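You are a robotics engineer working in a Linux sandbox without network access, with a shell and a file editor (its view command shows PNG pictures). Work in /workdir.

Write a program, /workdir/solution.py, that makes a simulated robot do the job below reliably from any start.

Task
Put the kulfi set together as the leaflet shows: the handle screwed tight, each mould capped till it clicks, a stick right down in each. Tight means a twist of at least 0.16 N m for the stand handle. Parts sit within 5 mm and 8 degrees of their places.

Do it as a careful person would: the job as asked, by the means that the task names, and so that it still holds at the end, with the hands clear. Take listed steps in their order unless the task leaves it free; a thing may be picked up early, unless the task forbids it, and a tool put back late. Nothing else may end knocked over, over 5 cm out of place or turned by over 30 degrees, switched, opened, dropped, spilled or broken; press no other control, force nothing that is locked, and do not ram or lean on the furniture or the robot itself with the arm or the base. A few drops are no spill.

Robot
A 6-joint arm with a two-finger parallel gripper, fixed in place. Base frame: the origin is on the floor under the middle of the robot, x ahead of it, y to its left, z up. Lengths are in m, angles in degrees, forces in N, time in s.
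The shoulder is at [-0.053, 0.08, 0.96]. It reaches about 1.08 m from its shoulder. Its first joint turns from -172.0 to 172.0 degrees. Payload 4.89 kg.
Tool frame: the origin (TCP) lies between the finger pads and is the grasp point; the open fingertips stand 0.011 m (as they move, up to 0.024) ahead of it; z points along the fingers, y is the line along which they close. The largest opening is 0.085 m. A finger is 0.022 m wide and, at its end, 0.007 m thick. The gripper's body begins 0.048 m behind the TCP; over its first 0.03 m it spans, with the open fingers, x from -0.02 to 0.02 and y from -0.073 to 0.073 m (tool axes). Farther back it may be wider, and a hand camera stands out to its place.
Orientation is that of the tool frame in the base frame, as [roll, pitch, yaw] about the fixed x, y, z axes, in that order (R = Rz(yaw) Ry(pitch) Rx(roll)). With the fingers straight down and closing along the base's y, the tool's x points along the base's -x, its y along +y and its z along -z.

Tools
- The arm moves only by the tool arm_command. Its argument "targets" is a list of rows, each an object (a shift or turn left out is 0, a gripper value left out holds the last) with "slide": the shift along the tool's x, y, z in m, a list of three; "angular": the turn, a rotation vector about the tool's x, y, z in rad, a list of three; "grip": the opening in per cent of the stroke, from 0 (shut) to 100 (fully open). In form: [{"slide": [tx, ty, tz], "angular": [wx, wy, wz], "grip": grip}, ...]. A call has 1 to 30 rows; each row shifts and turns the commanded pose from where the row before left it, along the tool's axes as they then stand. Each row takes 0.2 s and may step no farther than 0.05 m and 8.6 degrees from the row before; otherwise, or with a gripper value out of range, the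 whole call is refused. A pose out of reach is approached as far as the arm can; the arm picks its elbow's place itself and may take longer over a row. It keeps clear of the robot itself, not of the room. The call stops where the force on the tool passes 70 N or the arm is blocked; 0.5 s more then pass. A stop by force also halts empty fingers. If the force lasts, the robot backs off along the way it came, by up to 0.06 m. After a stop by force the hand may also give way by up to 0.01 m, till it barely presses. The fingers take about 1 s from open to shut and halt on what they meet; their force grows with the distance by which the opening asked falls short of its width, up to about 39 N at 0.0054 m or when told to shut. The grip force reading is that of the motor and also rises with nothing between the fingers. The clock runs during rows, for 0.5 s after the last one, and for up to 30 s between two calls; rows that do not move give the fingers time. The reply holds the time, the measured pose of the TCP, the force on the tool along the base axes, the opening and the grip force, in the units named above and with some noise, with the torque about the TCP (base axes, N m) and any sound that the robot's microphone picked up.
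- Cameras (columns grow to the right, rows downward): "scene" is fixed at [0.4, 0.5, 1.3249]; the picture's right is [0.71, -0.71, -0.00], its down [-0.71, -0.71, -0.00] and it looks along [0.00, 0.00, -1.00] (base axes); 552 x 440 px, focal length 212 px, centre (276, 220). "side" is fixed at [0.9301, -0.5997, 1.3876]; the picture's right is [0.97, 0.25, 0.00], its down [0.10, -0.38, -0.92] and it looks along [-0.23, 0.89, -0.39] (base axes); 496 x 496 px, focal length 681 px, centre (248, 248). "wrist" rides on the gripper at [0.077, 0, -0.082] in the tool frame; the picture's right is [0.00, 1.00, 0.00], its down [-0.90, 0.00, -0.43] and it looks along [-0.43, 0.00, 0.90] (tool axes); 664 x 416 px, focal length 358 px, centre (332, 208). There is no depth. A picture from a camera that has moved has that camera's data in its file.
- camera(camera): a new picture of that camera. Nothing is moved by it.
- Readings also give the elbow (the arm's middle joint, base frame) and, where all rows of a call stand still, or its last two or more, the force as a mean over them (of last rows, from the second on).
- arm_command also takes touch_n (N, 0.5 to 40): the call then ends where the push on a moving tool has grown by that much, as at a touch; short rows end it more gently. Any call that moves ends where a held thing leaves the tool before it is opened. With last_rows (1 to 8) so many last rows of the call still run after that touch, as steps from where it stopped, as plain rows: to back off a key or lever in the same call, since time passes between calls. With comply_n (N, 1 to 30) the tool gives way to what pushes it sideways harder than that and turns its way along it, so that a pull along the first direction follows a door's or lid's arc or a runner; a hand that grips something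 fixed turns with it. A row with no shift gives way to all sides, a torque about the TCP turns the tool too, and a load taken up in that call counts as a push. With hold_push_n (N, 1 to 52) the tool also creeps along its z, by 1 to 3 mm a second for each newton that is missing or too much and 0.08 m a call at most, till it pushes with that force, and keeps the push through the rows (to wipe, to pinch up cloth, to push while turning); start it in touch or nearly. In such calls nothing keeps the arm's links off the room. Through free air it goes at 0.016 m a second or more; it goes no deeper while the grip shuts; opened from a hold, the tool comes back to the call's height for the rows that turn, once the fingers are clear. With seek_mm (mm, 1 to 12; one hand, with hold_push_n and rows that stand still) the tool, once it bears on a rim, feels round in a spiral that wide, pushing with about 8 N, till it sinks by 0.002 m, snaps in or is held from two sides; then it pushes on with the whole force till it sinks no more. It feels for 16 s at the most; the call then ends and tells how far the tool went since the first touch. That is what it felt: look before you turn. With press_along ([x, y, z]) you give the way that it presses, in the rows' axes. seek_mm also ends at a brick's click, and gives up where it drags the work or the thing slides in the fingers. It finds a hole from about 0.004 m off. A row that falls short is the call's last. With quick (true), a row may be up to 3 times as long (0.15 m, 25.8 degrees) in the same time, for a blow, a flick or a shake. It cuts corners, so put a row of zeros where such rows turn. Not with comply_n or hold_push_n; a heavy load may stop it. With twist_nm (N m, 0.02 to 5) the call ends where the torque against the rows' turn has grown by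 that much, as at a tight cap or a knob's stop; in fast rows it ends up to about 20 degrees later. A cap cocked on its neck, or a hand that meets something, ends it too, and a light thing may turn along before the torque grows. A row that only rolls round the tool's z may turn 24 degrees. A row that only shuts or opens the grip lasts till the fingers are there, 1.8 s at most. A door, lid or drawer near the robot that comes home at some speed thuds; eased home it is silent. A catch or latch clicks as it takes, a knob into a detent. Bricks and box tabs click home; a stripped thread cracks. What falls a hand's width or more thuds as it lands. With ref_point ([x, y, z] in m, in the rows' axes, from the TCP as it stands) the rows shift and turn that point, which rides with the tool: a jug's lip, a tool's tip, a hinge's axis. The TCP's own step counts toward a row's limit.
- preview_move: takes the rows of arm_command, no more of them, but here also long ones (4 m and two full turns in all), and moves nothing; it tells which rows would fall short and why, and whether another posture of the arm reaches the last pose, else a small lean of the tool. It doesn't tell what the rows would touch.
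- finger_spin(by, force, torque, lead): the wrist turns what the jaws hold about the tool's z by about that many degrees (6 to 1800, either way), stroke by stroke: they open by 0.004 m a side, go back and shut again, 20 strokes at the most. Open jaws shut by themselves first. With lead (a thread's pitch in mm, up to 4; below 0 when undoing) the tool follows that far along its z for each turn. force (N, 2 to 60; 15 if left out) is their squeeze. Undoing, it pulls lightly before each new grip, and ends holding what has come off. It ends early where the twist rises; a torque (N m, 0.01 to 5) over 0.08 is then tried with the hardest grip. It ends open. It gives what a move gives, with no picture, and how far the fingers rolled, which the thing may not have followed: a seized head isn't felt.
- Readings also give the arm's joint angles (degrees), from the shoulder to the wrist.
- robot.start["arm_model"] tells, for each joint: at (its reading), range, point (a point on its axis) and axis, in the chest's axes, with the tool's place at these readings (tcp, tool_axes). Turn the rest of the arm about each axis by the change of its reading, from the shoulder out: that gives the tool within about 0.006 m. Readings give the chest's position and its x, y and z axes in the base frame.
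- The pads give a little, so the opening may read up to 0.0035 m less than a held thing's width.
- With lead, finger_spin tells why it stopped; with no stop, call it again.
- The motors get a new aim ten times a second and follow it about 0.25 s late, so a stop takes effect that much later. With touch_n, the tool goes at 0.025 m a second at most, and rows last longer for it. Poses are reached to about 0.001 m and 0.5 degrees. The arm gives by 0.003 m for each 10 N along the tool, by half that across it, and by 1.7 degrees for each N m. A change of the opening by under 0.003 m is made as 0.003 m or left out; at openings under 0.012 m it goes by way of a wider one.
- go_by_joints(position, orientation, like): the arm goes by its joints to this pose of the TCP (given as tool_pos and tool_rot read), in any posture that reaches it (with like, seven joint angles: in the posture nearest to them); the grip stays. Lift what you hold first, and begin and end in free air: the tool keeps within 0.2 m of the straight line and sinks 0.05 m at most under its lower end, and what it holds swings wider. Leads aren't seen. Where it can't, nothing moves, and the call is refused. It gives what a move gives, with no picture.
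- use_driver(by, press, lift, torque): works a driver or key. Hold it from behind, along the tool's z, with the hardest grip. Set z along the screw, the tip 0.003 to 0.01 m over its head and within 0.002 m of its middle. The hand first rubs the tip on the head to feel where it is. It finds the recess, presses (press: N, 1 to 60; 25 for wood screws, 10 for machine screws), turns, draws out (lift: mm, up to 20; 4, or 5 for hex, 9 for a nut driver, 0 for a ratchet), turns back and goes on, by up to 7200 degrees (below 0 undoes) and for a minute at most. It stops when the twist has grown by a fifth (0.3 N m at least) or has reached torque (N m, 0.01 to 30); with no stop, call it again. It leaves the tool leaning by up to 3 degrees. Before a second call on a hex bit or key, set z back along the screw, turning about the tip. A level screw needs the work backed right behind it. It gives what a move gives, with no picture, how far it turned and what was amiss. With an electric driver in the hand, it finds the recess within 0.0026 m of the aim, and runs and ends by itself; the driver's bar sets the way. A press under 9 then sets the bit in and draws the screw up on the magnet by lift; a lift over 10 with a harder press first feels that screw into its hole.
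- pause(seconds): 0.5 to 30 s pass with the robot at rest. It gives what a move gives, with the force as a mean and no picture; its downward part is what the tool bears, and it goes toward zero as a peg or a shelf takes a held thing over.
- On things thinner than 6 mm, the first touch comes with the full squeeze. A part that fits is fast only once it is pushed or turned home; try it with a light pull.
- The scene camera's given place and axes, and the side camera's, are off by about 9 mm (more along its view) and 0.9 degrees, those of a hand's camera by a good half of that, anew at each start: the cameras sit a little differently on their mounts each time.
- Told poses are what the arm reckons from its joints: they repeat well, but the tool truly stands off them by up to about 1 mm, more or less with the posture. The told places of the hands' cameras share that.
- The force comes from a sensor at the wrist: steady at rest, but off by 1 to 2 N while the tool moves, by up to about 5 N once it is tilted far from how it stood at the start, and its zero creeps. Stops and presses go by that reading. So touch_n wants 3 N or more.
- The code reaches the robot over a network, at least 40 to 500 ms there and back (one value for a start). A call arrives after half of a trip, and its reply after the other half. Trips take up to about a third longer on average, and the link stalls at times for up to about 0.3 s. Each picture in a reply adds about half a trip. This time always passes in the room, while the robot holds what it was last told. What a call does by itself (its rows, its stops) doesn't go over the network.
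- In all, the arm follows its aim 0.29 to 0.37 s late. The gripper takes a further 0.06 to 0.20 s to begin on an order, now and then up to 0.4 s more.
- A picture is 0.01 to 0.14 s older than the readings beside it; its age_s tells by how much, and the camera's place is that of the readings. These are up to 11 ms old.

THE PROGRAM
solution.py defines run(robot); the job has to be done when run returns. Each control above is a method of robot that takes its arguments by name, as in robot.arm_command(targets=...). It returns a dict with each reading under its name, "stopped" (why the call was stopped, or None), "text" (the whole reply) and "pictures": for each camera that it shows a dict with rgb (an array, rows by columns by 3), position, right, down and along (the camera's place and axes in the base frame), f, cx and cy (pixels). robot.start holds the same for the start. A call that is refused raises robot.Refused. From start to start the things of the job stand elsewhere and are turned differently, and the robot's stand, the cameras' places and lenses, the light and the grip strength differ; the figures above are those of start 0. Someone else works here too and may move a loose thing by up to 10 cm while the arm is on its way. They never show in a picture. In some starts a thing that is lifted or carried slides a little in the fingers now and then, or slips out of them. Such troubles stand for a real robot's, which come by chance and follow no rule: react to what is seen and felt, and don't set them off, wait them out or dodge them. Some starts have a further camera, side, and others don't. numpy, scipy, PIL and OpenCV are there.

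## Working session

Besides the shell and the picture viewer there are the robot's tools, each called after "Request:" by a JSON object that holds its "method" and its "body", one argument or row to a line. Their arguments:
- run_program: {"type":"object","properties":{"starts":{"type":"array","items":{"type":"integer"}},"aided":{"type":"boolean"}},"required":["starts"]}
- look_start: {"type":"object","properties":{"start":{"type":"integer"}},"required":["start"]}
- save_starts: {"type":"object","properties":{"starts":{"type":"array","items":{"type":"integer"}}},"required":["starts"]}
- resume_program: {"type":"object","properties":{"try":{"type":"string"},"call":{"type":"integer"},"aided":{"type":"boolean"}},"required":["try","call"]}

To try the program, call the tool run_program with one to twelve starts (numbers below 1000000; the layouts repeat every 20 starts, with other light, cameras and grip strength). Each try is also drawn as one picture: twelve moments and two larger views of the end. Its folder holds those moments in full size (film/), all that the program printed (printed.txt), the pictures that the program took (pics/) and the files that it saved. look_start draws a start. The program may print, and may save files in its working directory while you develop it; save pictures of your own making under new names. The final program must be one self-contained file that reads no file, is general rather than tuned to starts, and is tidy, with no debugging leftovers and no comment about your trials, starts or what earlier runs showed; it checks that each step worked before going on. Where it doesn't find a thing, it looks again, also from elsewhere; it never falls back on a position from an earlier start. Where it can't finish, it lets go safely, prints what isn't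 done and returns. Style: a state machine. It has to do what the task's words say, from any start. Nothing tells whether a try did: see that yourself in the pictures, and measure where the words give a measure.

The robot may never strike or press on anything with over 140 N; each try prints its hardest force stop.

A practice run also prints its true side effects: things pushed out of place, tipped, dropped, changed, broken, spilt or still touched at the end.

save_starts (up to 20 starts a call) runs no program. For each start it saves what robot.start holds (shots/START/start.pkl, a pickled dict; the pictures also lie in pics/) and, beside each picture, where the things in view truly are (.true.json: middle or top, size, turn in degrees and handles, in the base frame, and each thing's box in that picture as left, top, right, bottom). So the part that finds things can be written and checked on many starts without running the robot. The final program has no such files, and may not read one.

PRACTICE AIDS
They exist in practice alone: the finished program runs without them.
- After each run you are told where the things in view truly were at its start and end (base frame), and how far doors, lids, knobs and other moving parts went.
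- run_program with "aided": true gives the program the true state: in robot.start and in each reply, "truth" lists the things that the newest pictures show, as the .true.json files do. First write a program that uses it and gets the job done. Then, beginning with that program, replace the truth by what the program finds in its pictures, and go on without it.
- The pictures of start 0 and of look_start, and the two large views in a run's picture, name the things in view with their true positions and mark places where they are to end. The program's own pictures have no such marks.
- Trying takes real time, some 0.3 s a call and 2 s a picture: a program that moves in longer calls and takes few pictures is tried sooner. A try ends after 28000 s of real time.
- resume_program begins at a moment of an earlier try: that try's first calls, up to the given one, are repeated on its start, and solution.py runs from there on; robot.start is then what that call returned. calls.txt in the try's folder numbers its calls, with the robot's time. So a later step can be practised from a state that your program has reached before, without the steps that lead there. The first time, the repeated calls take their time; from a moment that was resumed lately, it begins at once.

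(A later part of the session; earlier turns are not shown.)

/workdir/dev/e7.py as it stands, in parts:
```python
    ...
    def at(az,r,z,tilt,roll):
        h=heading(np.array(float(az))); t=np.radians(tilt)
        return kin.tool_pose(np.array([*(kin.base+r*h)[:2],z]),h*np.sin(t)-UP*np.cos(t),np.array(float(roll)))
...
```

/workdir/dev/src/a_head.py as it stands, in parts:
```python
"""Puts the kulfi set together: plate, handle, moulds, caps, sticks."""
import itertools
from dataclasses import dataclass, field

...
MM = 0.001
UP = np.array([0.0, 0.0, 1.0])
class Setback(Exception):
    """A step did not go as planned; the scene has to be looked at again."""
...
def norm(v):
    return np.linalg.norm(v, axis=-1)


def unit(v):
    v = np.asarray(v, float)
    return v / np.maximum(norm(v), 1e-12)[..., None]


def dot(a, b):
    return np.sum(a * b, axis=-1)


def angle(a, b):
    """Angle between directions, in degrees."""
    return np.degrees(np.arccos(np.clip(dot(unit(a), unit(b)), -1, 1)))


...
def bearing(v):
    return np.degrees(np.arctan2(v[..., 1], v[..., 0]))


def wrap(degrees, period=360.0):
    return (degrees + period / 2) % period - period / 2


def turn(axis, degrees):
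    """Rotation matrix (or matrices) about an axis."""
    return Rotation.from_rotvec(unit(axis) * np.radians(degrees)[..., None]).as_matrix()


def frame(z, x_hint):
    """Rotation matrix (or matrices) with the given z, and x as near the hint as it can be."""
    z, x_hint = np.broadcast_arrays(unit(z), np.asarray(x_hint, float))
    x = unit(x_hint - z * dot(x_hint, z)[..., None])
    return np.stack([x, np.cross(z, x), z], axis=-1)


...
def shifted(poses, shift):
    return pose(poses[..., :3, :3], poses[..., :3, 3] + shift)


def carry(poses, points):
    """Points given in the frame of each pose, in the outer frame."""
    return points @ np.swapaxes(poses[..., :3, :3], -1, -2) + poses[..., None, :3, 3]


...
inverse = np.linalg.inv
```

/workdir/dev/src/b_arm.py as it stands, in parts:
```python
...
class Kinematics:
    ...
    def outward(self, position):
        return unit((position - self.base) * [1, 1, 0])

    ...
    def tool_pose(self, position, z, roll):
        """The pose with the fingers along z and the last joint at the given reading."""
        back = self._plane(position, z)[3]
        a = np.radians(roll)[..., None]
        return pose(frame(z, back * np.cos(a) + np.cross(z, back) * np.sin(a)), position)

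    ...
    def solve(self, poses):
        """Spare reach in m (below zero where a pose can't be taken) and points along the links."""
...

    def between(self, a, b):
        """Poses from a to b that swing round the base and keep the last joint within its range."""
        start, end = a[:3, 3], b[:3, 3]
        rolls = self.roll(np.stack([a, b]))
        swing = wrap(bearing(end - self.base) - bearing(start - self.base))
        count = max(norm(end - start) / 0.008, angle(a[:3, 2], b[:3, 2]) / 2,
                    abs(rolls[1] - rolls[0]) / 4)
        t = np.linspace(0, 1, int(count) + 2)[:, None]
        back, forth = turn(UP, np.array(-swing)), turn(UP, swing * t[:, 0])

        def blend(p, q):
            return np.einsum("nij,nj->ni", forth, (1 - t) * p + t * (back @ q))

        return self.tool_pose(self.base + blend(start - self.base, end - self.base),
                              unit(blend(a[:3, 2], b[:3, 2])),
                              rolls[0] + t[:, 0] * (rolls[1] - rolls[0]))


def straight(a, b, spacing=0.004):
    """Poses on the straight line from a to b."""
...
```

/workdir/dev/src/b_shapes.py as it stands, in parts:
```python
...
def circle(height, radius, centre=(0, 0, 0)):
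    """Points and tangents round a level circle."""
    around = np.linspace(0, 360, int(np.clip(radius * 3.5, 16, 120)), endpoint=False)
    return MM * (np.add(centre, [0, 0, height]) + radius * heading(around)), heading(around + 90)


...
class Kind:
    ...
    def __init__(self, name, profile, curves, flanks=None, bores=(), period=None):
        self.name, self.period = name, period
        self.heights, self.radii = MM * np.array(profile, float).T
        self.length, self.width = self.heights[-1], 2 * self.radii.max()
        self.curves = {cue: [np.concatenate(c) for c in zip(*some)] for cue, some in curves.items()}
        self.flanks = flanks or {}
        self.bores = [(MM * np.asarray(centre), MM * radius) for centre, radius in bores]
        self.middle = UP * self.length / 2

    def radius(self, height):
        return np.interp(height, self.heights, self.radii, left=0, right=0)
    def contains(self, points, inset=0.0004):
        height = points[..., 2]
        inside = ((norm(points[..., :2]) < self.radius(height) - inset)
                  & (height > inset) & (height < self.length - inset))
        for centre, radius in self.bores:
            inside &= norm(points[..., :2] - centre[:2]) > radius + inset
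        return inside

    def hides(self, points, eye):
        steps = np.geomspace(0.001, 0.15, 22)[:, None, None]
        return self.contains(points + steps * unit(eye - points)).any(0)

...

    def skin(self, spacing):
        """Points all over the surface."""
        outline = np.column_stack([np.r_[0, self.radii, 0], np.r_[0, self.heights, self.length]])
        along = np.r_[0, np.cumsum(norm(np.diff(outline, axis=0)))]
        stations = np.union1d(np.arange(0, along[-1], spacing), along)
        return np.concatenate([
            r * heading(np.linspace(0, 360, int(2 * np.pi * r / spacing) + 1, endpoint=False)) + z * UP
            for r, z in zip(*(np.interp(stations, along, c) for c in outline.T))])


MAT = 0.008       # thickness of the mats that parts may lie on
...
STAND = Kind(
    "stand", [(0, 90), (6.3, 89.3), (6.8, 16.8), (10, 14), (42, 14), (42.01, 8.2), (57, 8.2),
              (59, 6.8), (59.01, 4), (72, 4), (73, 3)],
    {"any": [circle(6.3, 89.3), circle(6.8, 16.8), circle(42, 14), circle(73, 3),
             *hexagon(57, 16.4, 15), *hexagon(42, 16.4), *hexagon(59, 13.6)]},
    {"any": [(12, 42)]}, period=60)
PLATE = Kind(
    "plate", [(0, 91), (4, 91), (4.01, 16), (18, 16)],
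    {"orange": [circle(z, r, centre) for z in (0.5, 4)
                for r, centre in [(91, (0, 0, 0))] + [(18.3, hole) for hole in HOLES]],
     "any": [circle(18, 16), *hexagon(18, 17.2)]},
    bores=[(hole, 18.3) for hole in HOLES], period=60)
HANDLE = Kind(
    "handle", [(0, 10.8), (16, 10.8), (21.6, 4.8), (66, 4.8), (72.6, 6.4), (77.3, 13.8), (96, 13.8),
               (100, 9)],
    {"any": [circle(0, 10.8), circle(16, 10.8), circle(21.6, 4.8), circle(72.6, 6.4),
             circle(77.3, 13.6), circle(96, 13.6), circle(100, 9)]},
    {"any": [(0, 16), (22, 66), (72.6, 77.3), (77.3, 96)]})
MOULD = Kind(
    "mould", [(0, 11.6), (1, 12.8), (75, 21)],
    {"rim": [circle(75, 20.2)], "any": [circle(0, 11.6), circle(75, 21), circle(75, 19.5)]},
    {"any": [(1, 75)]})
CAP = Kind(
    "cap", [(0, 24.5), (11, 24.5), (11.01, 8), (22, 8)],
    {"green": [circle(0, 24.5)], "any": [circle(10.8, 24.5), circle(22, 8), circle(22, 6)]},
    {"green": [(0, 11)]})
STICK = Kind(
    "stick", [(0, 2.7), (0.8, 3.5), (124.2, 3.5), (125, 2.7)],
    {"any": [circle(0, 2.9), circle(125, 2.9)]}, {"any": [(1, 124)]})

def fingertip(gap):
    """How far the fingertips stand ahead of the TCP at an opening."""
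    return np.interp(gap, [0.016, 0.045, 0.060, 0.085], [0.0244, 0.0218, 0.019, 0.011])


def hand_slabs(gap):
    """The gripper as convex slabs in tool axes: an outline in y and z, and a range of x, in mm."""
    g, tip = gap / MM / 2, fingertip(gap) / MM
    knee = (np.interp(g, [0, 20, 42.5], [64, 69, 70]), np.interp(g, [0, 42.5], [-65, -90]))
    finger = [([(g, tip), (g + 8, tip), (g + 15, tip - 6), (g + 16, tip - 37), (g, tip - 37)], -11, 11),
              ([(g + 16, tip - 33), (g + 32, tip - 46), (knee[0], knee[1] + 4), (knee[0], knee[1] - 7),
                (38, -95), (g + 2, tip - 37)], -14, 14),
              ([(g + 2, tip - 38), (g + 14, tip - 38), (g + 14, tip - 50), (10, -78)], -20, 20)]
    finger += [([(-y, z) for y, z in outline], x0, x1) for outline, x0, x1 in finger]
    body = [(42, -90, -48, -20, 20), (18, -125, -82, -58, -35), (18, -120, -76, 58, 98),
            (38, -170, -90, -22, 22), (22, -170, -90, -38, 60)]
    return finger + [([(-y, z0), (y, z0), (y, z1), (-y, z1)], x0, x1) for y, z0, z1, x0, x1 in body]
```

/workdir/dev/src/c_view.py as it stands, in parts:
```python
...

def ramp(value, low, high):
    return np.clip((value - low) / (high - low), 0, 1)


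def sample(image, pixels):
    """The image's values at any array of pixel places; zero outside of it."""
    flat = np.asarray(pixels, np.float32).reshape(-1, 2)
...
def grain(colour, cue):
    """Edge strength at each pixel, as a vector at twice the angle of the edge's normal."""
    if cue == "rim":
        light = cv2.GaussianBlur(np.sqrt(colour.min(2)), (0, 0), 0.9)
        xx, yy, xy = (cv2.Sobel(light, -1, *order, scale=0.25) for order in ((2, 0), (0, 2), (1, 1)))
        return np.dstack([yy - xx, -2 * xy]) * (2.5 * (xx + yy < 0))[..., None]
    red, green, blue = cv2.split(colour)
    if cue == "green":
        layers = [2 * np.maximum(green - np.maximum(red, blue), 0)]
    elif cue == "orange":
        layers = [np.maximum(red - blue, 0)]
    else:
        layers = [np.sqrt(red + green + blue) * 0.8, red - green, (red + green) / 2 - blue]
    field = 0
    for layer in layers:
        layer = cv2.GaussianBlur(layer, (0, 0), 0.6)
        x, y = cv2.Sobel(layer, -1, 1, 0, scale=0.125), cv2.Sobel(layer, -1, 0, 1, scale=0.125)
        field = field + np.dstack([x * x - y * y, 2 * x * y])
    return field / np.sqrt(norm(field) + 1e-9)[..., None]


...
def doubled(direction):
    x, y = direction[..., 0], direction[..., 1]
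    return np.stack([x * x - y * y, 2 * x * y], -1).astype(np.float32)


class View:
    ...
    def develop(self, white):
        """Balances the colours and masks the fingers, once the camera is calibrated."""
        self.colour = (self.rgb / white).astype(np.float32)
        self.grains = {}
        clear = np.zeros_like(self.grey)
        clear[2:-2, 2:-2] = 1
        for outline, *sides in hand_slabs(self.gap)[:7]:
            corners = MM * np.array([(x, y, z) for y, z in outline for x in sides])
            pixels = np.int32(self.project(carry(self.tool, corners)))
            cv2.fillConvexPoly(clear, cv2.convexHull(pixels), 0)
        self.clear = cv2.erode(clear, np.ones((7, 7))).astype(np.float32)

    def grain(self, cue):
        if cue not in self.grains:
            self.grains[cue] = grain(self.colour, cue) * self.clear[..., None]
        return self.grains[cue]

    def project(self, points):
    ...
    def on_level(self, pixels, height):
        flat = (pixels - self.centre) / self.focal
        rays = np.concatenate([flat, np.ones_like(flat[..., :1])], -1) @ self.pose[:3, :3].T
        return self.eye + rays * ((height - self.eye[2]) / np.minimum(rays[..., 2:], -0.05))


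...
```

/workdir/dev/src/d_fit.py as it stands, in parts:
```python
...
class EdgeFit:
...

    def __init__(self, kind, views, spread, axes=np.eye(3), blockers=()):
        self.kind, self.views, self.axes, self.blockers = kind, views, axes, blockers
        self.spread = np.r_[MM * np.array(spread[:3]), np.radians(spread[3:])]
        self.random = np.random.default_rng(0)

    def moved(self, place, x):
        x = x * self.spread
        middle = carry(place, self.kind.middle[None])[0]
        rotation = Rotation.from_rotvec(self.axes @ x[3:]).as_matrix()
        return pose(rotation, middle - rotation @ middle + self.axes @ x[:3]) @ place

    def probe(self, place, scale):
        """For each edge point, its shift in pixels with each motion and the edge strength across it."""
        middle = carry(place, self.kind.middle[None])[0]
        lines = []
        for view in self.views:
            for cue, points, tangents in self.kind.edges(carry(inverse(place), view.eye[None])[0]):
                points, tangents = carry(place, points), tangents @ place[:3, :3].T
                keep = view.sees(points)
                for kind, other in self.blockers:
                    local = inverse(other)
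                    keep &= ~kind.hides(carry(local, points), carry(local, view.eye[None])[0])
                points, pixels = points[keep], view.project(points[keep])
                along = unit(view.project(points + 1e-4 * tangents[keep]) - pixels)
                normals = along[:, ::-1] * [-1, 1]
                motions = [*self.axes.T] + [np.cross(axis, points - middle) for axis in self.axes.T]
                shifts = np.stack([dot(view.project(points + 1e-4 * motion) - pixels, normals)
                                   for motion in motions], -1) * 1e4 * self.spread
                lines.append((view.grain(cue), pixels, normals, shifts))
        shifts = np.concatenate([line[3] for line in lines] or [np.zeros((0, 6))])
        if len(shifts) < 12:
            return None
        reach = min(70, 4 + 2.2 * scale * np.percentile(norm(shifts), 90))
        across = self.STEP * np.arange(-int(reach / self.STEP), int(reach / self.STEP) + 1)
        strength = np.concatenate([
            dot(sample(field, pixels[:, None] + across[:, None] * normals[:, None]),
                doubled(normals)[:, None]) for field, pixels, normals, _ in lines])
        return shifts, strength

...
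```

```bash
cd /workdir/dev; cat > src/e_find.py <<'E'
# ---------------------------------------------------------------- finding parts on the table

@dataclass(eq=False)
class Rest:
    """A way that a part may rest on a level surface, and how to spot it from above."""
    kind: Kind
    tilt: float         # degrees between its axis and the vertical
    levels: tuple       # mm over the surface at which its outline shows
    cue: str            # the edges that mark it
    colour: str
    spread: tuple       # how far off a first guess may be: mm along and degrees about x, y, z
    least: float        # the lowest score of a fit at which it counts as found

    @property
    def lying(self):
        return 0 < self.tilt < 180

    def pose(self, place, direction):
        """With its middle over a place on the surface, and its top pointing in a direction."""
        rotation = turn(UP, np.array(direction)) @ turn([0, 1, 0], np.array(self.tilt))
        skin = (self.kind.skin(0.004) - self.kind.middle) @ rotation.T
        return pose(rotation, place - rotation @ self.kind.middle - UP * skin[:, 2].min())


RESTS = [
    Rest(STAND, 0, (6,), "any", "steel", (3, 3, 2, 1, 1, 20), 0.38),
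    Rest(PLATE, 0, (14,), None, "orange", (4, 4, 5, 6, 6, 20), 0.4),
    Rest(CAP, 0, (11,), None, "green", (2, 2, 3, 7, 7, 0), 0.45),
    Rest(MOULD, 0, (75,), "rim", None, (2, 2, 3, 1, 1, 0), 0.45),
    Rest(STICK, 0, (60, 90, 120), None, "bamboo", (1.5, 1.5, 2, 1, 1, 0), 0.36),
    Rest(MOULD, 84, (17,), "any", "steel", (3, 2, 2, 0, 3, 5), 0.42),
    Rest(HANDLE, 88, (12,), "any", "black", (2, 2, 2, 0, 3, 4), 0.3),
    Rest(HANDLE, 0, (97,), None, "black", (2, 2, 3, 1, 1, 0), 0.36),
    Rest(STICK, 90, (4,), None, "bamboo", (3, 2, 3, 0, 3, 4), 0.4),
    Rest(CAP, 180, (20,), None, "green", (2, 2, 3, 4, 4, 0), 0.45),
    Rest(CAP, 146, (20,), None, "green", (3, 3, 3, 10, 5, 10), 0.45),
    Rest(CAP, 90, (24,), None, "green", (3, 3, 3, 0, 5, 10), 0.45),
]


def rest_of(kind, place):
    tilt = angle(place[:3, 2], UP)
    return min((rest for rest in RESTS if rest.kind is kind), key=lambda rest: abs(rest.tilt - tilt))


class Chart:
    """A grid over a part of the table, on which pictures are laid as if taken from straight above."""

    def __init__(self, low, size, cell=0.002):
        self.low, self.size, self.cell = np.array(low[:2]), tuple(int(n) for n in size), cell

    @classmethod
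    def around(cls, points, margin):
        low, high = points[:, :2].min(0) - margin, points[:, :2].max(0) + margin
        return cls(low, (high - low) / 0.002)

    def finer(self):
        return Chart(self.low - self.cell / 4, 2 * np.array(self.size), self.cell / 2)

    def blank(self, *depth, dtype=np.float32):
        return np.zeros((*self.size[::-1], *depth), dtype)

    def place(self, column, row, height):
        return np.array([*(self.low + self.cell * np.array([column, row])), height])

    def cells(self, points):
        return (points[..., :2] - self.low) / self.cell

    def index(self, points):
        """Rows and columns of the cells under the points."""
        cells = np.clip(self.cells(points) + 0.5, 0, np.array(self.size) - 1).astype(np.int32)
        return cells[..., 1], cells[..., 0]

    def window(self, view, height):
        """The part of this chart that a view shows, and its place in this chart's arrays."""
        rows, columns = view.grey.shape
        rows, columns = self.index(view.on_level(np.array([[0, 0], [columns, 0], [0, rows], [columns, rows]]), height))
        part = Chart(self.place(columns.min(), rows.min(), 0), (np.ptp(columns) + 1, np.ptp(rows) + 1))
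        return part, np.s_[rows.min():rows.max() + 1, columns.min():columns.max() + 1]

    def lay(self, view, image, height):
        """An image of a view, as it would lie on the level at this height."""
        grid = np.column_stack([[self.cell, 0, 0], [0, self.cell, 0], [*self.low, height] - view.eye])
        lens = np.array([[view.focal, 0, view.centre[0]], [0, view.focal, view.centre[1]], [0, 0, 1]])
        return cv2.warpPerspective(image, lens @ view.pose[:3, :3].T @ grid, self.size,
                                   flags=cv2.INTER_LINEAR | cv2.WARP_INVERSE_MAP)


class Finder:
    """Lists the places where parts may be, from several pictures at once."""

    def __init__(self, views, chart, table):
        self.views, self.chart, self.table = views, chart, table

    def fused(self, rest, surface):
        """Edge grain and colour at a rest's levels, as the mean over the pictures of each cell."""
        count, edges, tinted = self.chart.blank() + 0.6, self.chart.blank(2), self.chart.blank()
        for view, level in itertools.product(self.views, rest.levels):
            height = surface + MM * level
            part, where = self.chart.window(view, height)
            clear = cv2.erode(part.lay(view, view.clear, height), np.ones((3, 3)))
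            count[where] += clear
            if rest.colour:
                tinted[where] += clear * part.lay(view, view.layer(tint, rest.colour), height)
            if rest.cue:
                field = grain(part.finer().lay(view, view.colour, height), rest.cue)
                field /= (cv2.magnitude(*cv2.split(field)) + 0.025)[..., None]
                edges[where] += clear[..., None] * cv2.resize(field, part.size, interpolation=cv2.INTER_AREA)
        return cv2.GaussianBlur(edges / count[..., None], (0, 0), 0.6), tinted / count

    def stencils(self, rest, direction):
        """What the grain and the colour look like round a part that rests this way."""
        kind, place = rest.kind, rest.pose(np.zeros(3), direction)
        half = int(max(kind.width, kind.length * rest.lying) * 0.6 / self.chart.cell) + 5
        patch = Chart([-half * self.chart.cell] * 2, [2 * half + 1] * 2)
        edges, body = patch.blank(2), patch.blank()
        for cue, points, tangents in kind.edges(carry(inverse(place), np.array([0.001, 0, 5]))):
            points, tangents = carry(place, points), tangents @ place[:3, :3].T
            near = (abs(points[:, 2] - MM * rest.levels[0]) < 0.015) & (cue == rest.cue)
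            np.add.at(edges, patch.index(points[near]), -doubled(tangents[near]))
        skin = kind.skin(0.001)
        if kind is MOULD and rest.lying:    # polished steel shows streaks along its length
            lengthwise = unit(0.1 * unit(skin * [1, 1, 0]) + UP) @ place[:3, :3].T
            np.add.at(edges, patch.index(carry(place, skin)), -0.012 * doubled(lengthwise))
        if kind is HANDLE:                  # only its knob is black
            skin = skin[skin[:, 2] > 0.074]
        body[patch.index(carry(place, skin))] = 1
        rim = cv2.dilate(body, np.ones((7, 7))) - cv2.dilate(body, np.ones((3, 3)))
        return edges / max(norm(edges).sum(), 1e-9), body / body.sum() - 0.5 * rim / rim.sum()

    def candidates(self, rest, count):
        """The likeliest poses, best first."""
        best, choice = self.chart.blank(), self.chart.blank(2)
        for surface in (self.table, self.table + MAT):
            edges, tinted = self.fused(rest, surface)
            for direction in range(0, 360, 8 if rest.lying else 360):
                lines, body = self.stencils(rest, direction)
                score = 0.25 * cv2.filter2D(tinted, -1, body)
                for k in range(2 if rest.cue else 0):
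                    score += cv2.filter2D(edges[..., k], -1, lines[..., k])
                choice[score > best] = surface, direction
                best = np.maximum(best, score)
        apart = int(max(0.6 * rest.kind.width, 0.015) / self.chart.cell)
        for _ in range(count):
            row, column = np.unravel_index(best.argmax(), best.shape)
            if best[row, column] < 0.05:
                return
            surface, direction = choice[row, column]
            yield rest.pose(self.chart.place(column, row, surface), direction)
            cv2.circle(best, (int(column), int(row)), apart, 0, -1)


E
cat > src/f_terrain.py <<'E'
# ---------------------------------------------------------------- what is in the way

def disc(radius):
    return cv2.getStructuringElement(cv2.MORPH_ELLIPSE, (2 * radius + 1,) * 2)


def patches(mask, opening, least):
    """The mask's patches that are neither thin nor small."""
    labels, count = ndimage.label(cv2.morphologyEx(np.uint8(mask), cv2.MORPH_OPEN, disc(opening)))
    sizes = np.bincount(labels.ravel())
    return [np.uint8(labels == k) for k in range(1, count + 1) if sizes[k] > least]


def hull(cells, like):
    return cv2.fillConvexPoly(np.zeros_like(like), cv2.convexHull(np.int32(cells)), 1)


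def distance_inside(mask):
    return cv2.distanceTransform(np.uint8(mask), cv2.DIST_L2, 5)


class Table:
    """Maps of the bare cloth, of the mats, and of the strange things that stand around."""

    def __init__(self, views, chart, height, base):
        self.chart, self.height = chart, height
        layers, dull, seen = [], 0, 0.1
        for view in views:
            colour = cv2.GaussianBlur(chart.lay(view, view.colour, height), (0, 0), 0.7)
            clear = cv2.erode(chart.lay(view, view.clear, height), disc(5))
            detail = colour - cv2.GaussianBlur(colour, (0, 0), 2.5)
            energy = cv2.blur(dot(detail, detail), (5, 5))
            layers.append((view.eye, clear, detail / np.sqrt(energy + 0.001)[..., None]))
            dull = dull + clear * (energy < 0.001) * (colour.max(2) < 1) * (np.ptp(colour, axis=2) > 0.06)
            seen = seen + clear
        alike, pairs = 0, 0.1
        for (eye, clear, detail), (eye2, clear2, detail2) in itertools.combinations(layers, 2):
            if 0.1 < norm(eye - eye2) < 0.5:    # flat cloth shows the same pattern from every side
                alike = alike + clear * clear2 * cv2.blur(dot(detail, detail2), (11, 11))
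                pairs = pairs + clear * clear2
        self.bare = sum(patches(alike > 0.4 * pairs, 7, 2500), chart.blank(dtype=np.uint8))
        if not self.bare.any():
            raise Setback("the table was not found")
        cloth = cv2.findNonZero(self.bare)[:, 0]
        self.top = hull(cloth, self.bare)
        self.mats = np.zeros_like(self.bare)
        for patch in patches((dull > 0.3 * seen) & (self.top > self.bare), 2, 2000):
            self.mats |= hull(cv2.findNonZero(patch), patch)
        behind = hull(np.r_[cloth, 2 * cloth - chart.cells(base)], self.bare)
        self.strange = cv2.erode(behind, disc(10)) > (self.bare | self.mats)

    def explain(self, kind, place):
        """A known part accounts for the hidden cloth round it."""
        mark = np.ones_like(self.bare)
        mark[self.chart.index(carry(place, kind.skin(0.004)))] = 0
        self.strange &= distance_inside(mark) * self.chart.cell > (0.02 if kind is STAND else 0.055)

    def ground(self):
        """Heights in mm; a strange thing is taken to be the taller the wider it is."""
        strange = cv2.dilate(sum(patches(self.strange, 7, 0), np.zeros_like(self.bare)), disc(3))
        heights = strange * (45 + 2 * distance_inside(strange) * self.chart.cell / MM)
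        return np.uint8(np.clip(heights, self.mats * MAT / MM, 255))


class Terrain:
    """A height map of all that stands on the table, to tell how much room a pose leaves."""

    MARGINS = np.array([1, 2, 4, 8, 15])    # mm

    def __init__(self, table, parts, block):
        self.chart, self.height = table.chart.finer(), table.height
        heights = cv2.resize(table.ground(), self.chart.size, interpolation=cv2.INTER_NEAREST)
        for points in [carry(part.pose, part.kind.skin(0.0008)) for part in parts] + [block]:
            np.maximum.at(heights, self.chart.index(points),
                          np.uint8(np.clip((points[:, 2] - self.height) / MM + 0.5, 0, 255)))
        self.maps = []
        for step in np.diff(self.MARGINS, prepend=0):
            heights = cv2.dilate(heights, disc(int(step)))
            self.maps.append(heights)

    def room(self, tools, body):
        """For each tool pose, the widest margin in mm that the body's points keep; 0 in a collision."""
        points, least_height = body
        room = np.zeros(len(tools))
        for first in range(0, len(tools), 400):
            places = carry(tools[first:first + 400].astype(np.float32), points)
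            rows, columns = self.chart.index(places)
            heights = (places[..., 2] - self.height) / MM
            tool, point = np.nonzero(heights - self.maps[-1][rows, columns] < self.MARGINS[-1])
            rows, columns, heights = rows[tool, point], columns[tool, point], heights[tool, point]
            for margin, widened in zip(self.MARGINS, self.maps):
                close = heights - widened[rows, columns] < np.minimum(margin, least_height[point])
                clear = np.bincount(tool[close], minlength=len(places)) == 0
                room[first:first + 400][clear] = margin
        return room


@functools.lru_cache(None)
def hand_points(millimetres):
    """Points over the gripper's surface at an opening."""
    points = []
    for number, (outline, x0, x1) in enumerate(hand_slabs(MM * millimetres)):
        spacing = 6 if number < 7 else 10
        corners = np.array(outline, float)
        rim = np.concatenate([np.linspace(a, b, int(norm(b - a) / spacing) + 1, endpoint=False)
                              for a, b in zip(corners, np.roll(corners, -1, 0))])
        face = np.r_[rim, (rim[::2] + 2 * corners.mean(0)) / 3, (2 * rim[::2] + corners.mean(0)) / 3]
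        for x in np.linspace(x0, x1, int((x1 - x0) / spacing) + 2):
            points.append(np.insert(face if x in (x0, x1) else rim, 0, x, axis=1))
    return MM * np.concatenate(points)


def body_of(gap, held=None):
    """The points that must keep clear, in tool axes, and the most height in mm that each needs."""
    points = hand_points(round(gap / MM))
    least_height = np.where(points[:, 2] > fingertip(gap) - 0.012, 1.0, np.inf)
    if held is not None:
        skin = carry(held.in_hand, held.kind.skin(0.006))
        points, least_height = np.r_[points, skin], np.r_[least_height, np.full(len(skin), np.inf)]
    return points.astype(np.float32), least_height


E
cat > src/g_plan.py <<'E'
# ---------------------------------------------------------------- planning

SPINS = pose(turn(UP, np.arange(0, 360, 10.0)), np.zeros(3))
SLACK = 0.009       # how much wider than a part the fingers open
BACK_OFF = 0.045    # the straight run along the fingers to and from a grasp


@dataclass
class Grip:
    """The tool's pose in a part's frame, with the fingers closing across the part's axis."""
    tool: np.ndarray
    width: float
    cost: float


def holds_on(kind, pitch):
    """Places to hold a part: height on its axis, the fingertips' reach beyond, width (mm), cost."""
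    sin, cos = abs(np.sin(np.radians(pitch))), abs(np.cos(np.radians(pitch)))
    steep, crosswise = abs(pitch) <= 35, 45 <= abs(pitch) <= 135

    def sunk(depth):
        return (depth - 11 * cos) / sin

    if kind is STAND and steep:
        yield 14 + 11 * sin, 0, 28, 0
    if kind is PLATE and steep:
        yield 5.5 + 11 * sin, 0, 32, 4 * sin ** 2
    if kind is CAP and abs(pitch) <= 25:
        yield 12.2 + 11 * sin, 0, 16, 15 * sin ** 2
    if kind is CAP and abs(pitch) >= 40:
        yield 5.5, 5, 49, 3
    if kind is MOULD and steep:
        yield 75, 15, 42, 0
    if kind is MOULD and crosswise:
        yield 71, sunk(16), 42, 0.5
    if kind is HANDLE and steep:
        yield 87, 9, 27.6, 0
    if kind is HANDLE and crosswise:
        for depth, cost in ((10, 0), (6.5, 1.2)):
            yield from ((87, sunk(depth + 1), 27.6, cost), (38, sunk(depth), 9.6, cost),
                        (50, sunk(depth), 9.6, cost), (8, sunk(depth - 1), 21.6, cost + 1))
    if kind is STICK and steep:
        yield 113, 9, 7, 0
    if kind is STICK and 65 <= abs(pitch) <= 115:
        yield 106, sunk(2.4), 7, 0


@functools.lru_cache(None)
def grips_of(kind):
    grips = []
    for pitch in sorted({*range(-180, 180, 10), *range(-35, 40, 5)}):
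        rotation = turn([0, 1, 0], np.array(180.0 - pitch))
        for height, beyond, width, cost in holds_on(kind, pitch):
            tool = pose(rotation, MM * height * UP - (fingertip(MM * width) - MM * beyond) * rotation[:, 2])
            if not kind.contains(carry(tool, hand_points(round(width + 1)))).any():
                grips.append(Grip(tool, MM * width, cost))
    return grips


def along_fingers(tool, distance):
    return shifted(tool, distance * tool[..., :3, 2])


def aligned(kind, place, goal):
    """The goal, spun about its axis so that a part gets there with the least turning."""
    spin = bearing(goal[:3, :3].T @ place[:3, 0])
    return goal @ pose(turn(UP, np.array(spin - wrap(spin, kind.period or 1e-6))), np.zeros(3))


class Planner:
    """Chooses grips and paths that the arm can reach and that keep clear of everything."""

    def __init__(self, kinematics, terrain):
        self.kinematics, self.terrain = kinematics, terrain

    def reach(self, tools):
        """Spare reach in m; below zero also where the wrist would come down near the table."""
        spare, links = self.kinematics.solve(tools)
        return np.where(links[..., 2].min(-1) > self.terrain.height + 0.1, spare, -1)

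    def site_costs(self, kind, places, grips):
        """The cost of each grip at each spin about the axis, for a part at each of the places."""
        tools = places[:, None, None] @ SPINS @ np.stack([grip.tool for grip in grips])[:, None]
        lift = np.where(places[:, 2, 2] > 0.8, min(kind.length, 0.1) + 0.035, 0.04)
        spare = np.minimum(self.reach(tools), self.reach(shifted(tools, lift[:, None, None, None] * UP)))
        tilt, slope, roll = angle(tools[..., :3, 2], -UP), abs(tools[..., 2, 1]), abs(self.kinematics.roll(tools))
        costs = ((tilt / 50) ** 2 + 5 * slope ** 2 + 0.3 * (roll / 180) ** 2 + ramp(roll, 160, 173)
                 + 1.5 * ramp(spare, 0.03, 0))
        costs[(spare < 0.004) | (tilt > 85) | (slope > 0.6)] = np.inf
        for k, grip in enumerate(grips):
            open_gap, usable = grip.width + SLACK, np.isfinite(costs[:, k])
            sunk = along_fingers(tools[:, k][usable], fingertip(grip.width) - fingertip(open_gap))
            room = self.terrain.room(sunk, body_of(open_gap))
            costs[:, k][usable] += np.where(room > 0, 6 / np.maximum(room, 1), np.inf)
        return costs

    def transfers(self, kind, start, ends):
        """Ways from a pose to any of the ends, cheapest first: cost, end, grip, spun start, spun end."""
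        grips = grips_of(kind)
        first = self.site_costs(kind, start[None], grips)[0]
        usable = np.flatnonzero(np.isfinite(first.min(1)))
        if not len(usable) or not len(ends):
            return []
        last = self.site_costs(kind, np.stack([end for end, _ in ends]), [grips[k] for k in usable])
        classes = kind.period // 10 if kind.period else 1
        ways = []
        for (number, (end, extra)), (j, k) in itertools.product(enumerate(ends), enumerate(usable)):
            for same in range(classes):
                a, b = first[k, same::classes], last[number, j, same::classes]
                if np.isfinite(a.min() + b.min()):
                    ways.append((grips[k].cost + a.min() + b.min() + extra, number, grips[k],
                                 SPINS[same + classes * a.argmin()], end @ SPINS[same + classes * b.argmin()]))
        return sorted(ways, key=lambda way: way[0])

    def onward_costs(self, kind, stages, goals):
        """For a part at each stage, the cost of getting it to a goal, by other stages if need be."""
        grips = grips_of(kind)
        sites = self.site_costs(kind, np.stack([*stages, *goals]), grips).min(2)
        hops = (sites[:len(stages), None] + sites + [grip.cost for grip in grips]).min(2) + 4
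        costs = np.r_[np.full(len(stages), np.inf), np.zeros(len(goals))]
        for _ in range(2):
            costs[:len(stages)] = (hops + costs).min(1)
        return costs[:len(stages)]

    def raised(self, tool, level):
        """The pose lifted to a level, and drawn in as far as the arm's reach demands."""
        inward = -np.arange(0, 0.2, 0.005)[:, None] * self.kinematics.outward(tool[:3, 3])
        tools = shifted(tool, inward + (level - tool[2, 3]) * UP)
        return tools[np.argmax(self.reach(tools) > 0.004)]

    def route(self, start, end, body):
        """A path up, round and down, no higher than need be; None if there is none."""
        least = np.minimum(self.terrain.room(np.stack([start, end]), body), 4)
        for level in max(start[2, 3], end[2, 3]) + np.arange(0, 0.28, 0.015):
            up, down = straight(start, self.raised(start, level)), straight(self.raised(end, level), end)
            if any(self.reach(leg).min() < -0.001 or self.terrain.room(leg[::2], body).min() < room
                   for leg, room in zip((up, down), least)):
                continue
            for bulge in (0, -0.05, 0.05, -0.1):
                over = self.kinematics.between(up[-1], down[0], bulge)
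                if self.reach(over).min() > 0.002 and self.terrain.room(over, body).min() >= 15:
                    return up, over, down
        return None

    def vantage(self, target, distance, roll, body):
        """A pose from which the wrist camera shows the target, clear of the fingers."""
        for farther, tilt in itertools.product(np.arange(0, 0.25, 0.02), (0, 10, 20, 30, 40)):
            z = self.kinematics.outward(target) * np.sin(np.radians(tilt)) - UP * np.cos(np.radians(tilt))
            tool = self.kinematics.tool_pose(target, z, np.array(float(roll)))
            tool = shifted(tool, -tool[:3, :3] @ (CAMERA + (distance + farther) * SIGHT))
            if self.reach(tool) > 0.015 and self.terrain.room(shifted(tool, -0.01 * UP)[None], body)[0] >= 15:
                return tool
        return None


E
python - <<'E'
s=open('src/a_head.py').read()
s=s.replace("import itertools\nfrom dataclasses import dataclass, field","import functools\nimport itertools\nfrom dataclasses import dataclass")
s=s.replace('''    return points @ np.swapaxes(poses[..., :3, :3], -1, -2) + poses[..., None, :3, 3]''','''    origins = poses[:3, 3] if poses.ndim == 2 else poses[..., None, :3, 3]
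    return points @ np.swapaxes(poses[..., :3, :3], -1, -2) + origins''')
s=s.replace('''def wrap(''','''def ramp(value, low, high):
    """0 at low, rising evenly to 1 at high."""
    return np.clip((value - low) / (high - low), 0, 1)


def wrap(''')
open('src/a_head.py','w').write(s)
s=open('src/c_view.py').read()
s=s.replace('''def ramp(value, low, high):
    return np.clip((value - low) / (high - low), 0, 1)


''','')
s=s.replace('''    def grain(self, cue):
        if cue not in self.grains:
            self.grains[cue] = grain(self.colour, cue) * self.clear[..., None]
        return self.grains[cue]
''','''    def layer(self, make, name):
        if (make, name) not in self.layers:
            self.layers[make, name] = make(self.colour, name)
        return self.layers[make, name]
''').replace("self.grains = {}","self.layers = {}")
s=s.replace("    return field / np.sqrt(norm(field) + 1e-9)[..., None]","    return field / np.sqrt(cv2.magnitude(*cv2.split(field)) + 1e-9)[..., None]")
open('src/c_view.py','w').write(s)
s=open('src/b_shapes.py').read()
s=s.replace("    def skin(self, spacing):","    @functools.lru_cache(None)\n    def skin(self, spacing):")
s=s.replace('''def fingertip(gap):''','''CAMERA = np.array([0.077, 0, -0.082])           # in tool axes
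SIGHT = unit([-0.33, 0, 0.944])                 # from the camera, between the fingers and ahead of them


def fingertip(gap):''')
s=s.replace("(38, -170, -90, -22, 22), (22, -170, -90, -38, 60)]","(40, -200, -90, -22, 22), (22, -200, -90, -40, 60)]")
open('src/b_shapes.py','w').write(s)
s=open('src/b_arm.py').read()
s=s.replace('''    def between(self, a, b):
        """Poses from a to b that swing round the base and keep the last joint within its range."""''','''    def between(self, a, b, bulge=0.0):
        """Poses from a to b that swing round the base and keep the last joint within its range."""''')
s=s.replace('''        return self.tool_pose(self.base + blend(start - self.base, end - self.base),
                              unit(blend(a[:3, 2], b[:3, 2])),''','''        places = self.base + blend(start - self.base, end - self.base)
        return self.tool_pose(places + bulge * np.sin(np.pi * t) * self.outward(places),
                              unit(blend(a[:3, 2], b[:3, 2])),''')
s=s.replace("count = max(norm(end - start) / 0.008,","count = max((norm(end - start) + 2 * abs(bulge)) / 0.008,")
open('src/b_arm.py','w').write(s)
s=open('src/d_fit.py').read()
s=s.replace('''    def __init__(self, kind, views, spread, axes=np.eye(3), blockers=()):
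        self.kind, self.views, self.axes, self.blockers = kind, views, axes, blockers''','''    def __init__(self, kind, views, spread, axes, blockers=(), pivot=None):
        self.kind, self.views, self.axes, self.blockers = kind, views, axes, blockers
        self.pivot = kind.middle if pivot is None else pivot
        self.count = 0      # edge points in view''')
s=s.replace("carry(place, self.kind.middle[None])[0]","carry(place, self.pivot)").replace("carry(inverse(place), view.eye[None])[0]","carry(inverse(place), view.eye)")
s=s.replace('''                for kind, other in self.blockers:
                    local = inverse(other)
                    keep &= ~kind.hides(carry(local, points), carry(local, view.eye[None])[0])''','''                for other in self.blockers:
                    local = inverse(other.pose)
                    keep[keep] = ~other.kind.hides(carry(local, points[keep]), carry(local, view.eye))''')
s=s.replace("lines.append((view.grain(cue), pixels","lines.append((view.layer(grain, cue), view.clear, pixels")
s=s.replace("line[3] for line","line[-1] for line")
s=s.replace("        if len(shifts) < 12:","        self.count = len(shifts)\n        if self.count < 12:")
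s=s.replace('''        strength = np.concatenate([
            dot(sample(field, pixels[:, None] + across[:, None] * normals[:, None]),
                doubled(normals)[:, None]) for field, pixels, normals, _ in lines])
        return shifts, strength''','''        strength = []
        for field, clear, pixels, normals, _ in lines:
            spots = pixels[:, None] + across[:, None] * normals[:, None]
            strength.append(dot(sample(field, spots), doubled(normals)[:, None]) * sample(clear, spots))
        return shifts, np.concatenate(strength)''')
open('src/d_fit.py','w').write(s)
s=open('src/b_shapes.py').read()
s=s.replace('''        steps = np.geomspace(0.001, 0.15, 22)[:, None, None]
        return self.contains(points + steps * unit(eye - points)).any(0)''','''        """Which of the points the part hides from an eye, all in its own frame."""
        rays = unit(eye - points)
        top = (self.length * (rays[:, 2] > 0) - points[:, 2]) / np.where(rays[:, 2], rays[:, 2], 1e-9)
        nearest = -dot(points[:, :2], rays[:, :2]) / (dot(rays[:, :2], rays[:, :2]) + 1e-9)
        steps = [np.full(len(points), step) for step in (0.001, 0.002, 0.004, 0.008, 0.016)] + [nearest, top]
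        steps += [(height - points[:, 2]) / np.where(rays[:, 2], rays[:, 2], 1e-9)
                  for height in self.slices]
        steps = np.clip(steps, 0.001, norm(eye - points))[..., None]
        return self.contains(points + steps * rays).any(0)''')
s=s.replace(" + [nearest, top]"," + [nearest]").replace("        top = (self.length * (rays[:, 2] > 0) - points[:, 2]) / np.where(rays[:, 2], rays[:, 2], 1e-9)\n","")
s=s.replace("        self.middle = UP * self.length / 2\n","        self.middle = UP * self.length / 2\n        self.slices = np.unique(np.round(np.r_[self.heights[:-1] + 0.0006, self.heights[1:] - 0.0006], 3))\n")
open('src/b_shapes.py','w').write(s)
E
sed -n '/def hides/,/def edges/p' src/b_shapes.py
```

```text
    def hides(self, points, eye):
        """Which of the points the part hides from an eye, all in its own frame."""
        rays = unit(eye - points)
        nearest = -dot(points[:, :2], rays[:, :2]) / (dot(rays[:, :2], rays[:, :2]) + 1e-9)
        steps = [np.full(len(points), step) for step in (0.001, 0.002, 0.004, 0.008, 0.016)] + [nearest]
        steps += [(height - points[:, 2]) / np.where(rays[:, 2], rays[:, 2], 1e-9)
                  for height in self.slices]
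        steps = np.clip(steps, 0.001, norm(eye - points))[..., None]
        return self.contains(points + steps * rays).any(0)

    def edges(self, eye):
```

```bash
cd /workdir/dev; ls -la . src; wc -l src/*
```

```text
.:
total 172
drwxr-xr-x 3 agent agent  4096 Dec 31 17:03 .
drwxr-xr-x 8 agent agent  4096 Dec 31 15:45 ..
-rw-r--r-- 1 agent agent  2565 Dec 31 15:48 ba.py
-rw-r--r-- 1 agent agent  2254 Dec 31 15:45 base0.py
-rw-r--r-- 1 agent agent  3049 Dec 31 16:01 base1.py
-rw-r--r-- 1 agent agent   795 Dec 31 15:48 crop.py
-rw-r--r-- 1 agent agent  1460 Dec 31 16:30 data.py
-rw-r--r-- 1 agent agent   942 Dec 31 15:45 e1.py
-rw-r--r-- 1 agent agent  1242 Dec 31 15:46 e2.py
-rw-r--r-- 1 agent agent  1268 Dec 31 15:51 e3.py
-rw-r--r-- 1 agent agent  1229 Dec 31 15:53 e4.py
-rw-r--r-- 1 agent agent  1973 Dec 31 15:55 e5.py
-rw-r--r-- 1 agent agent  2831 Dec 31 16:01 e6.py
-rw-r--r-- 1 agent agent  2269 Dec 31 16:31 e7.py
-rw-r--r-- 1 agent agent 32673 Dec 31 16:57 fits.pkl
-rw-r--r-- 1 agent agent  2192 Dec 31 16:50 lib.py
-rw-r--r-- 1 agent agent   685 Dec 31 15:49 m1.py
-rw-r--r-- 1 agent agent   839 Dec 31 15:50 m2.py
-rw-r--r-- 1 agent agent   540 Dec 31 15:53 m3.py
-rw-r--r-- 1 agent agent  2013 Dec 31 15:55 m4.py
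-rw-r--r-- 1 agent agent   763 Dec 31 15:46 mont.py
-rw-r--r-- 1 agent agent  1375 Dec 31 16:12 rec.py
-rw-r--r-- 1 agent agent  1960 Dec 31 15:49 rect.py
drwxr-xr-x 2 agent agent  4096 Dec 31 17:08 src
-rw-r--r-- 1 agent agent   364 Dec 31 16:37 t1.py
-rw-r--r-- 1 agent agent   580 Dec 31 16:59 t10.py
-rw-r--r-- 1 agent agent   793 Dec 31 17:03 t11.py
-rw-r--r-- 1 agent agent   626 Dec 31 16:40 t2.py
-rw-r--r-- 1 agent agent  1203 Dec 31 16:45 t3.py
-rw-r--r-- 1 agent agent   910 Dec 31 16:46 t4.py
-rw-r--r-- 1 agent agent  1404 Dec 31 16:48 t5.py
-rw-r--r-- 1 agent agent   882 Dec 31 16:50 t6.py
-rw-r--r-- 1 agent agent  1168 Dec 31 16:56 t7.py
-rw-r--r-- 1 agent agent  1447 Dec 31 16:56 t8.py
-rw-r--r-- 1 agent agent  1710 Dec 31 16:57 t9.py

src:
total 68
drwxr-xr-x 2 agent agent 4096 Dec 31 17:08 .
drwxr-xr-x 3 agent agent 4096 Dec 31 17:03 ..
-rw-r--r-- 1 agent agent 2636 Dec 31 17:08 a_head.py
-rw-r--r-- 1 agent agent 7833 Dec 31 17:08 b_arm.py
-rw-r--r-- 1 agent agent 7437 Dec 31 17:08 b_shapes.py
-rw-r--r-- 1 agent agent 6757 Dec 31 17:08 c_view.py
-rw-r--r-- 1 agent agent 5524 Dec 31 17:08 d_fit.py
-rw-r--r-- 1 agent agent 7926 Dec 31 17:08 e_find.py
-rw-r--r-- 1 agent agent 6171 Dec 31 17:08 f_terrain.py
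-rw-r--r-- 1 agent agent 7728 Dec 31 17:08 g_plan.py
   94 src/a_head.py
  163 src/b_arm.py
  143 src/b_shapes.py
  149 src/c_view.py
  103 src/d_fit.py
  152 src/e_find.py
  122 src/f_terrain.py
  155 src/g_plan.py
 1081 total
```

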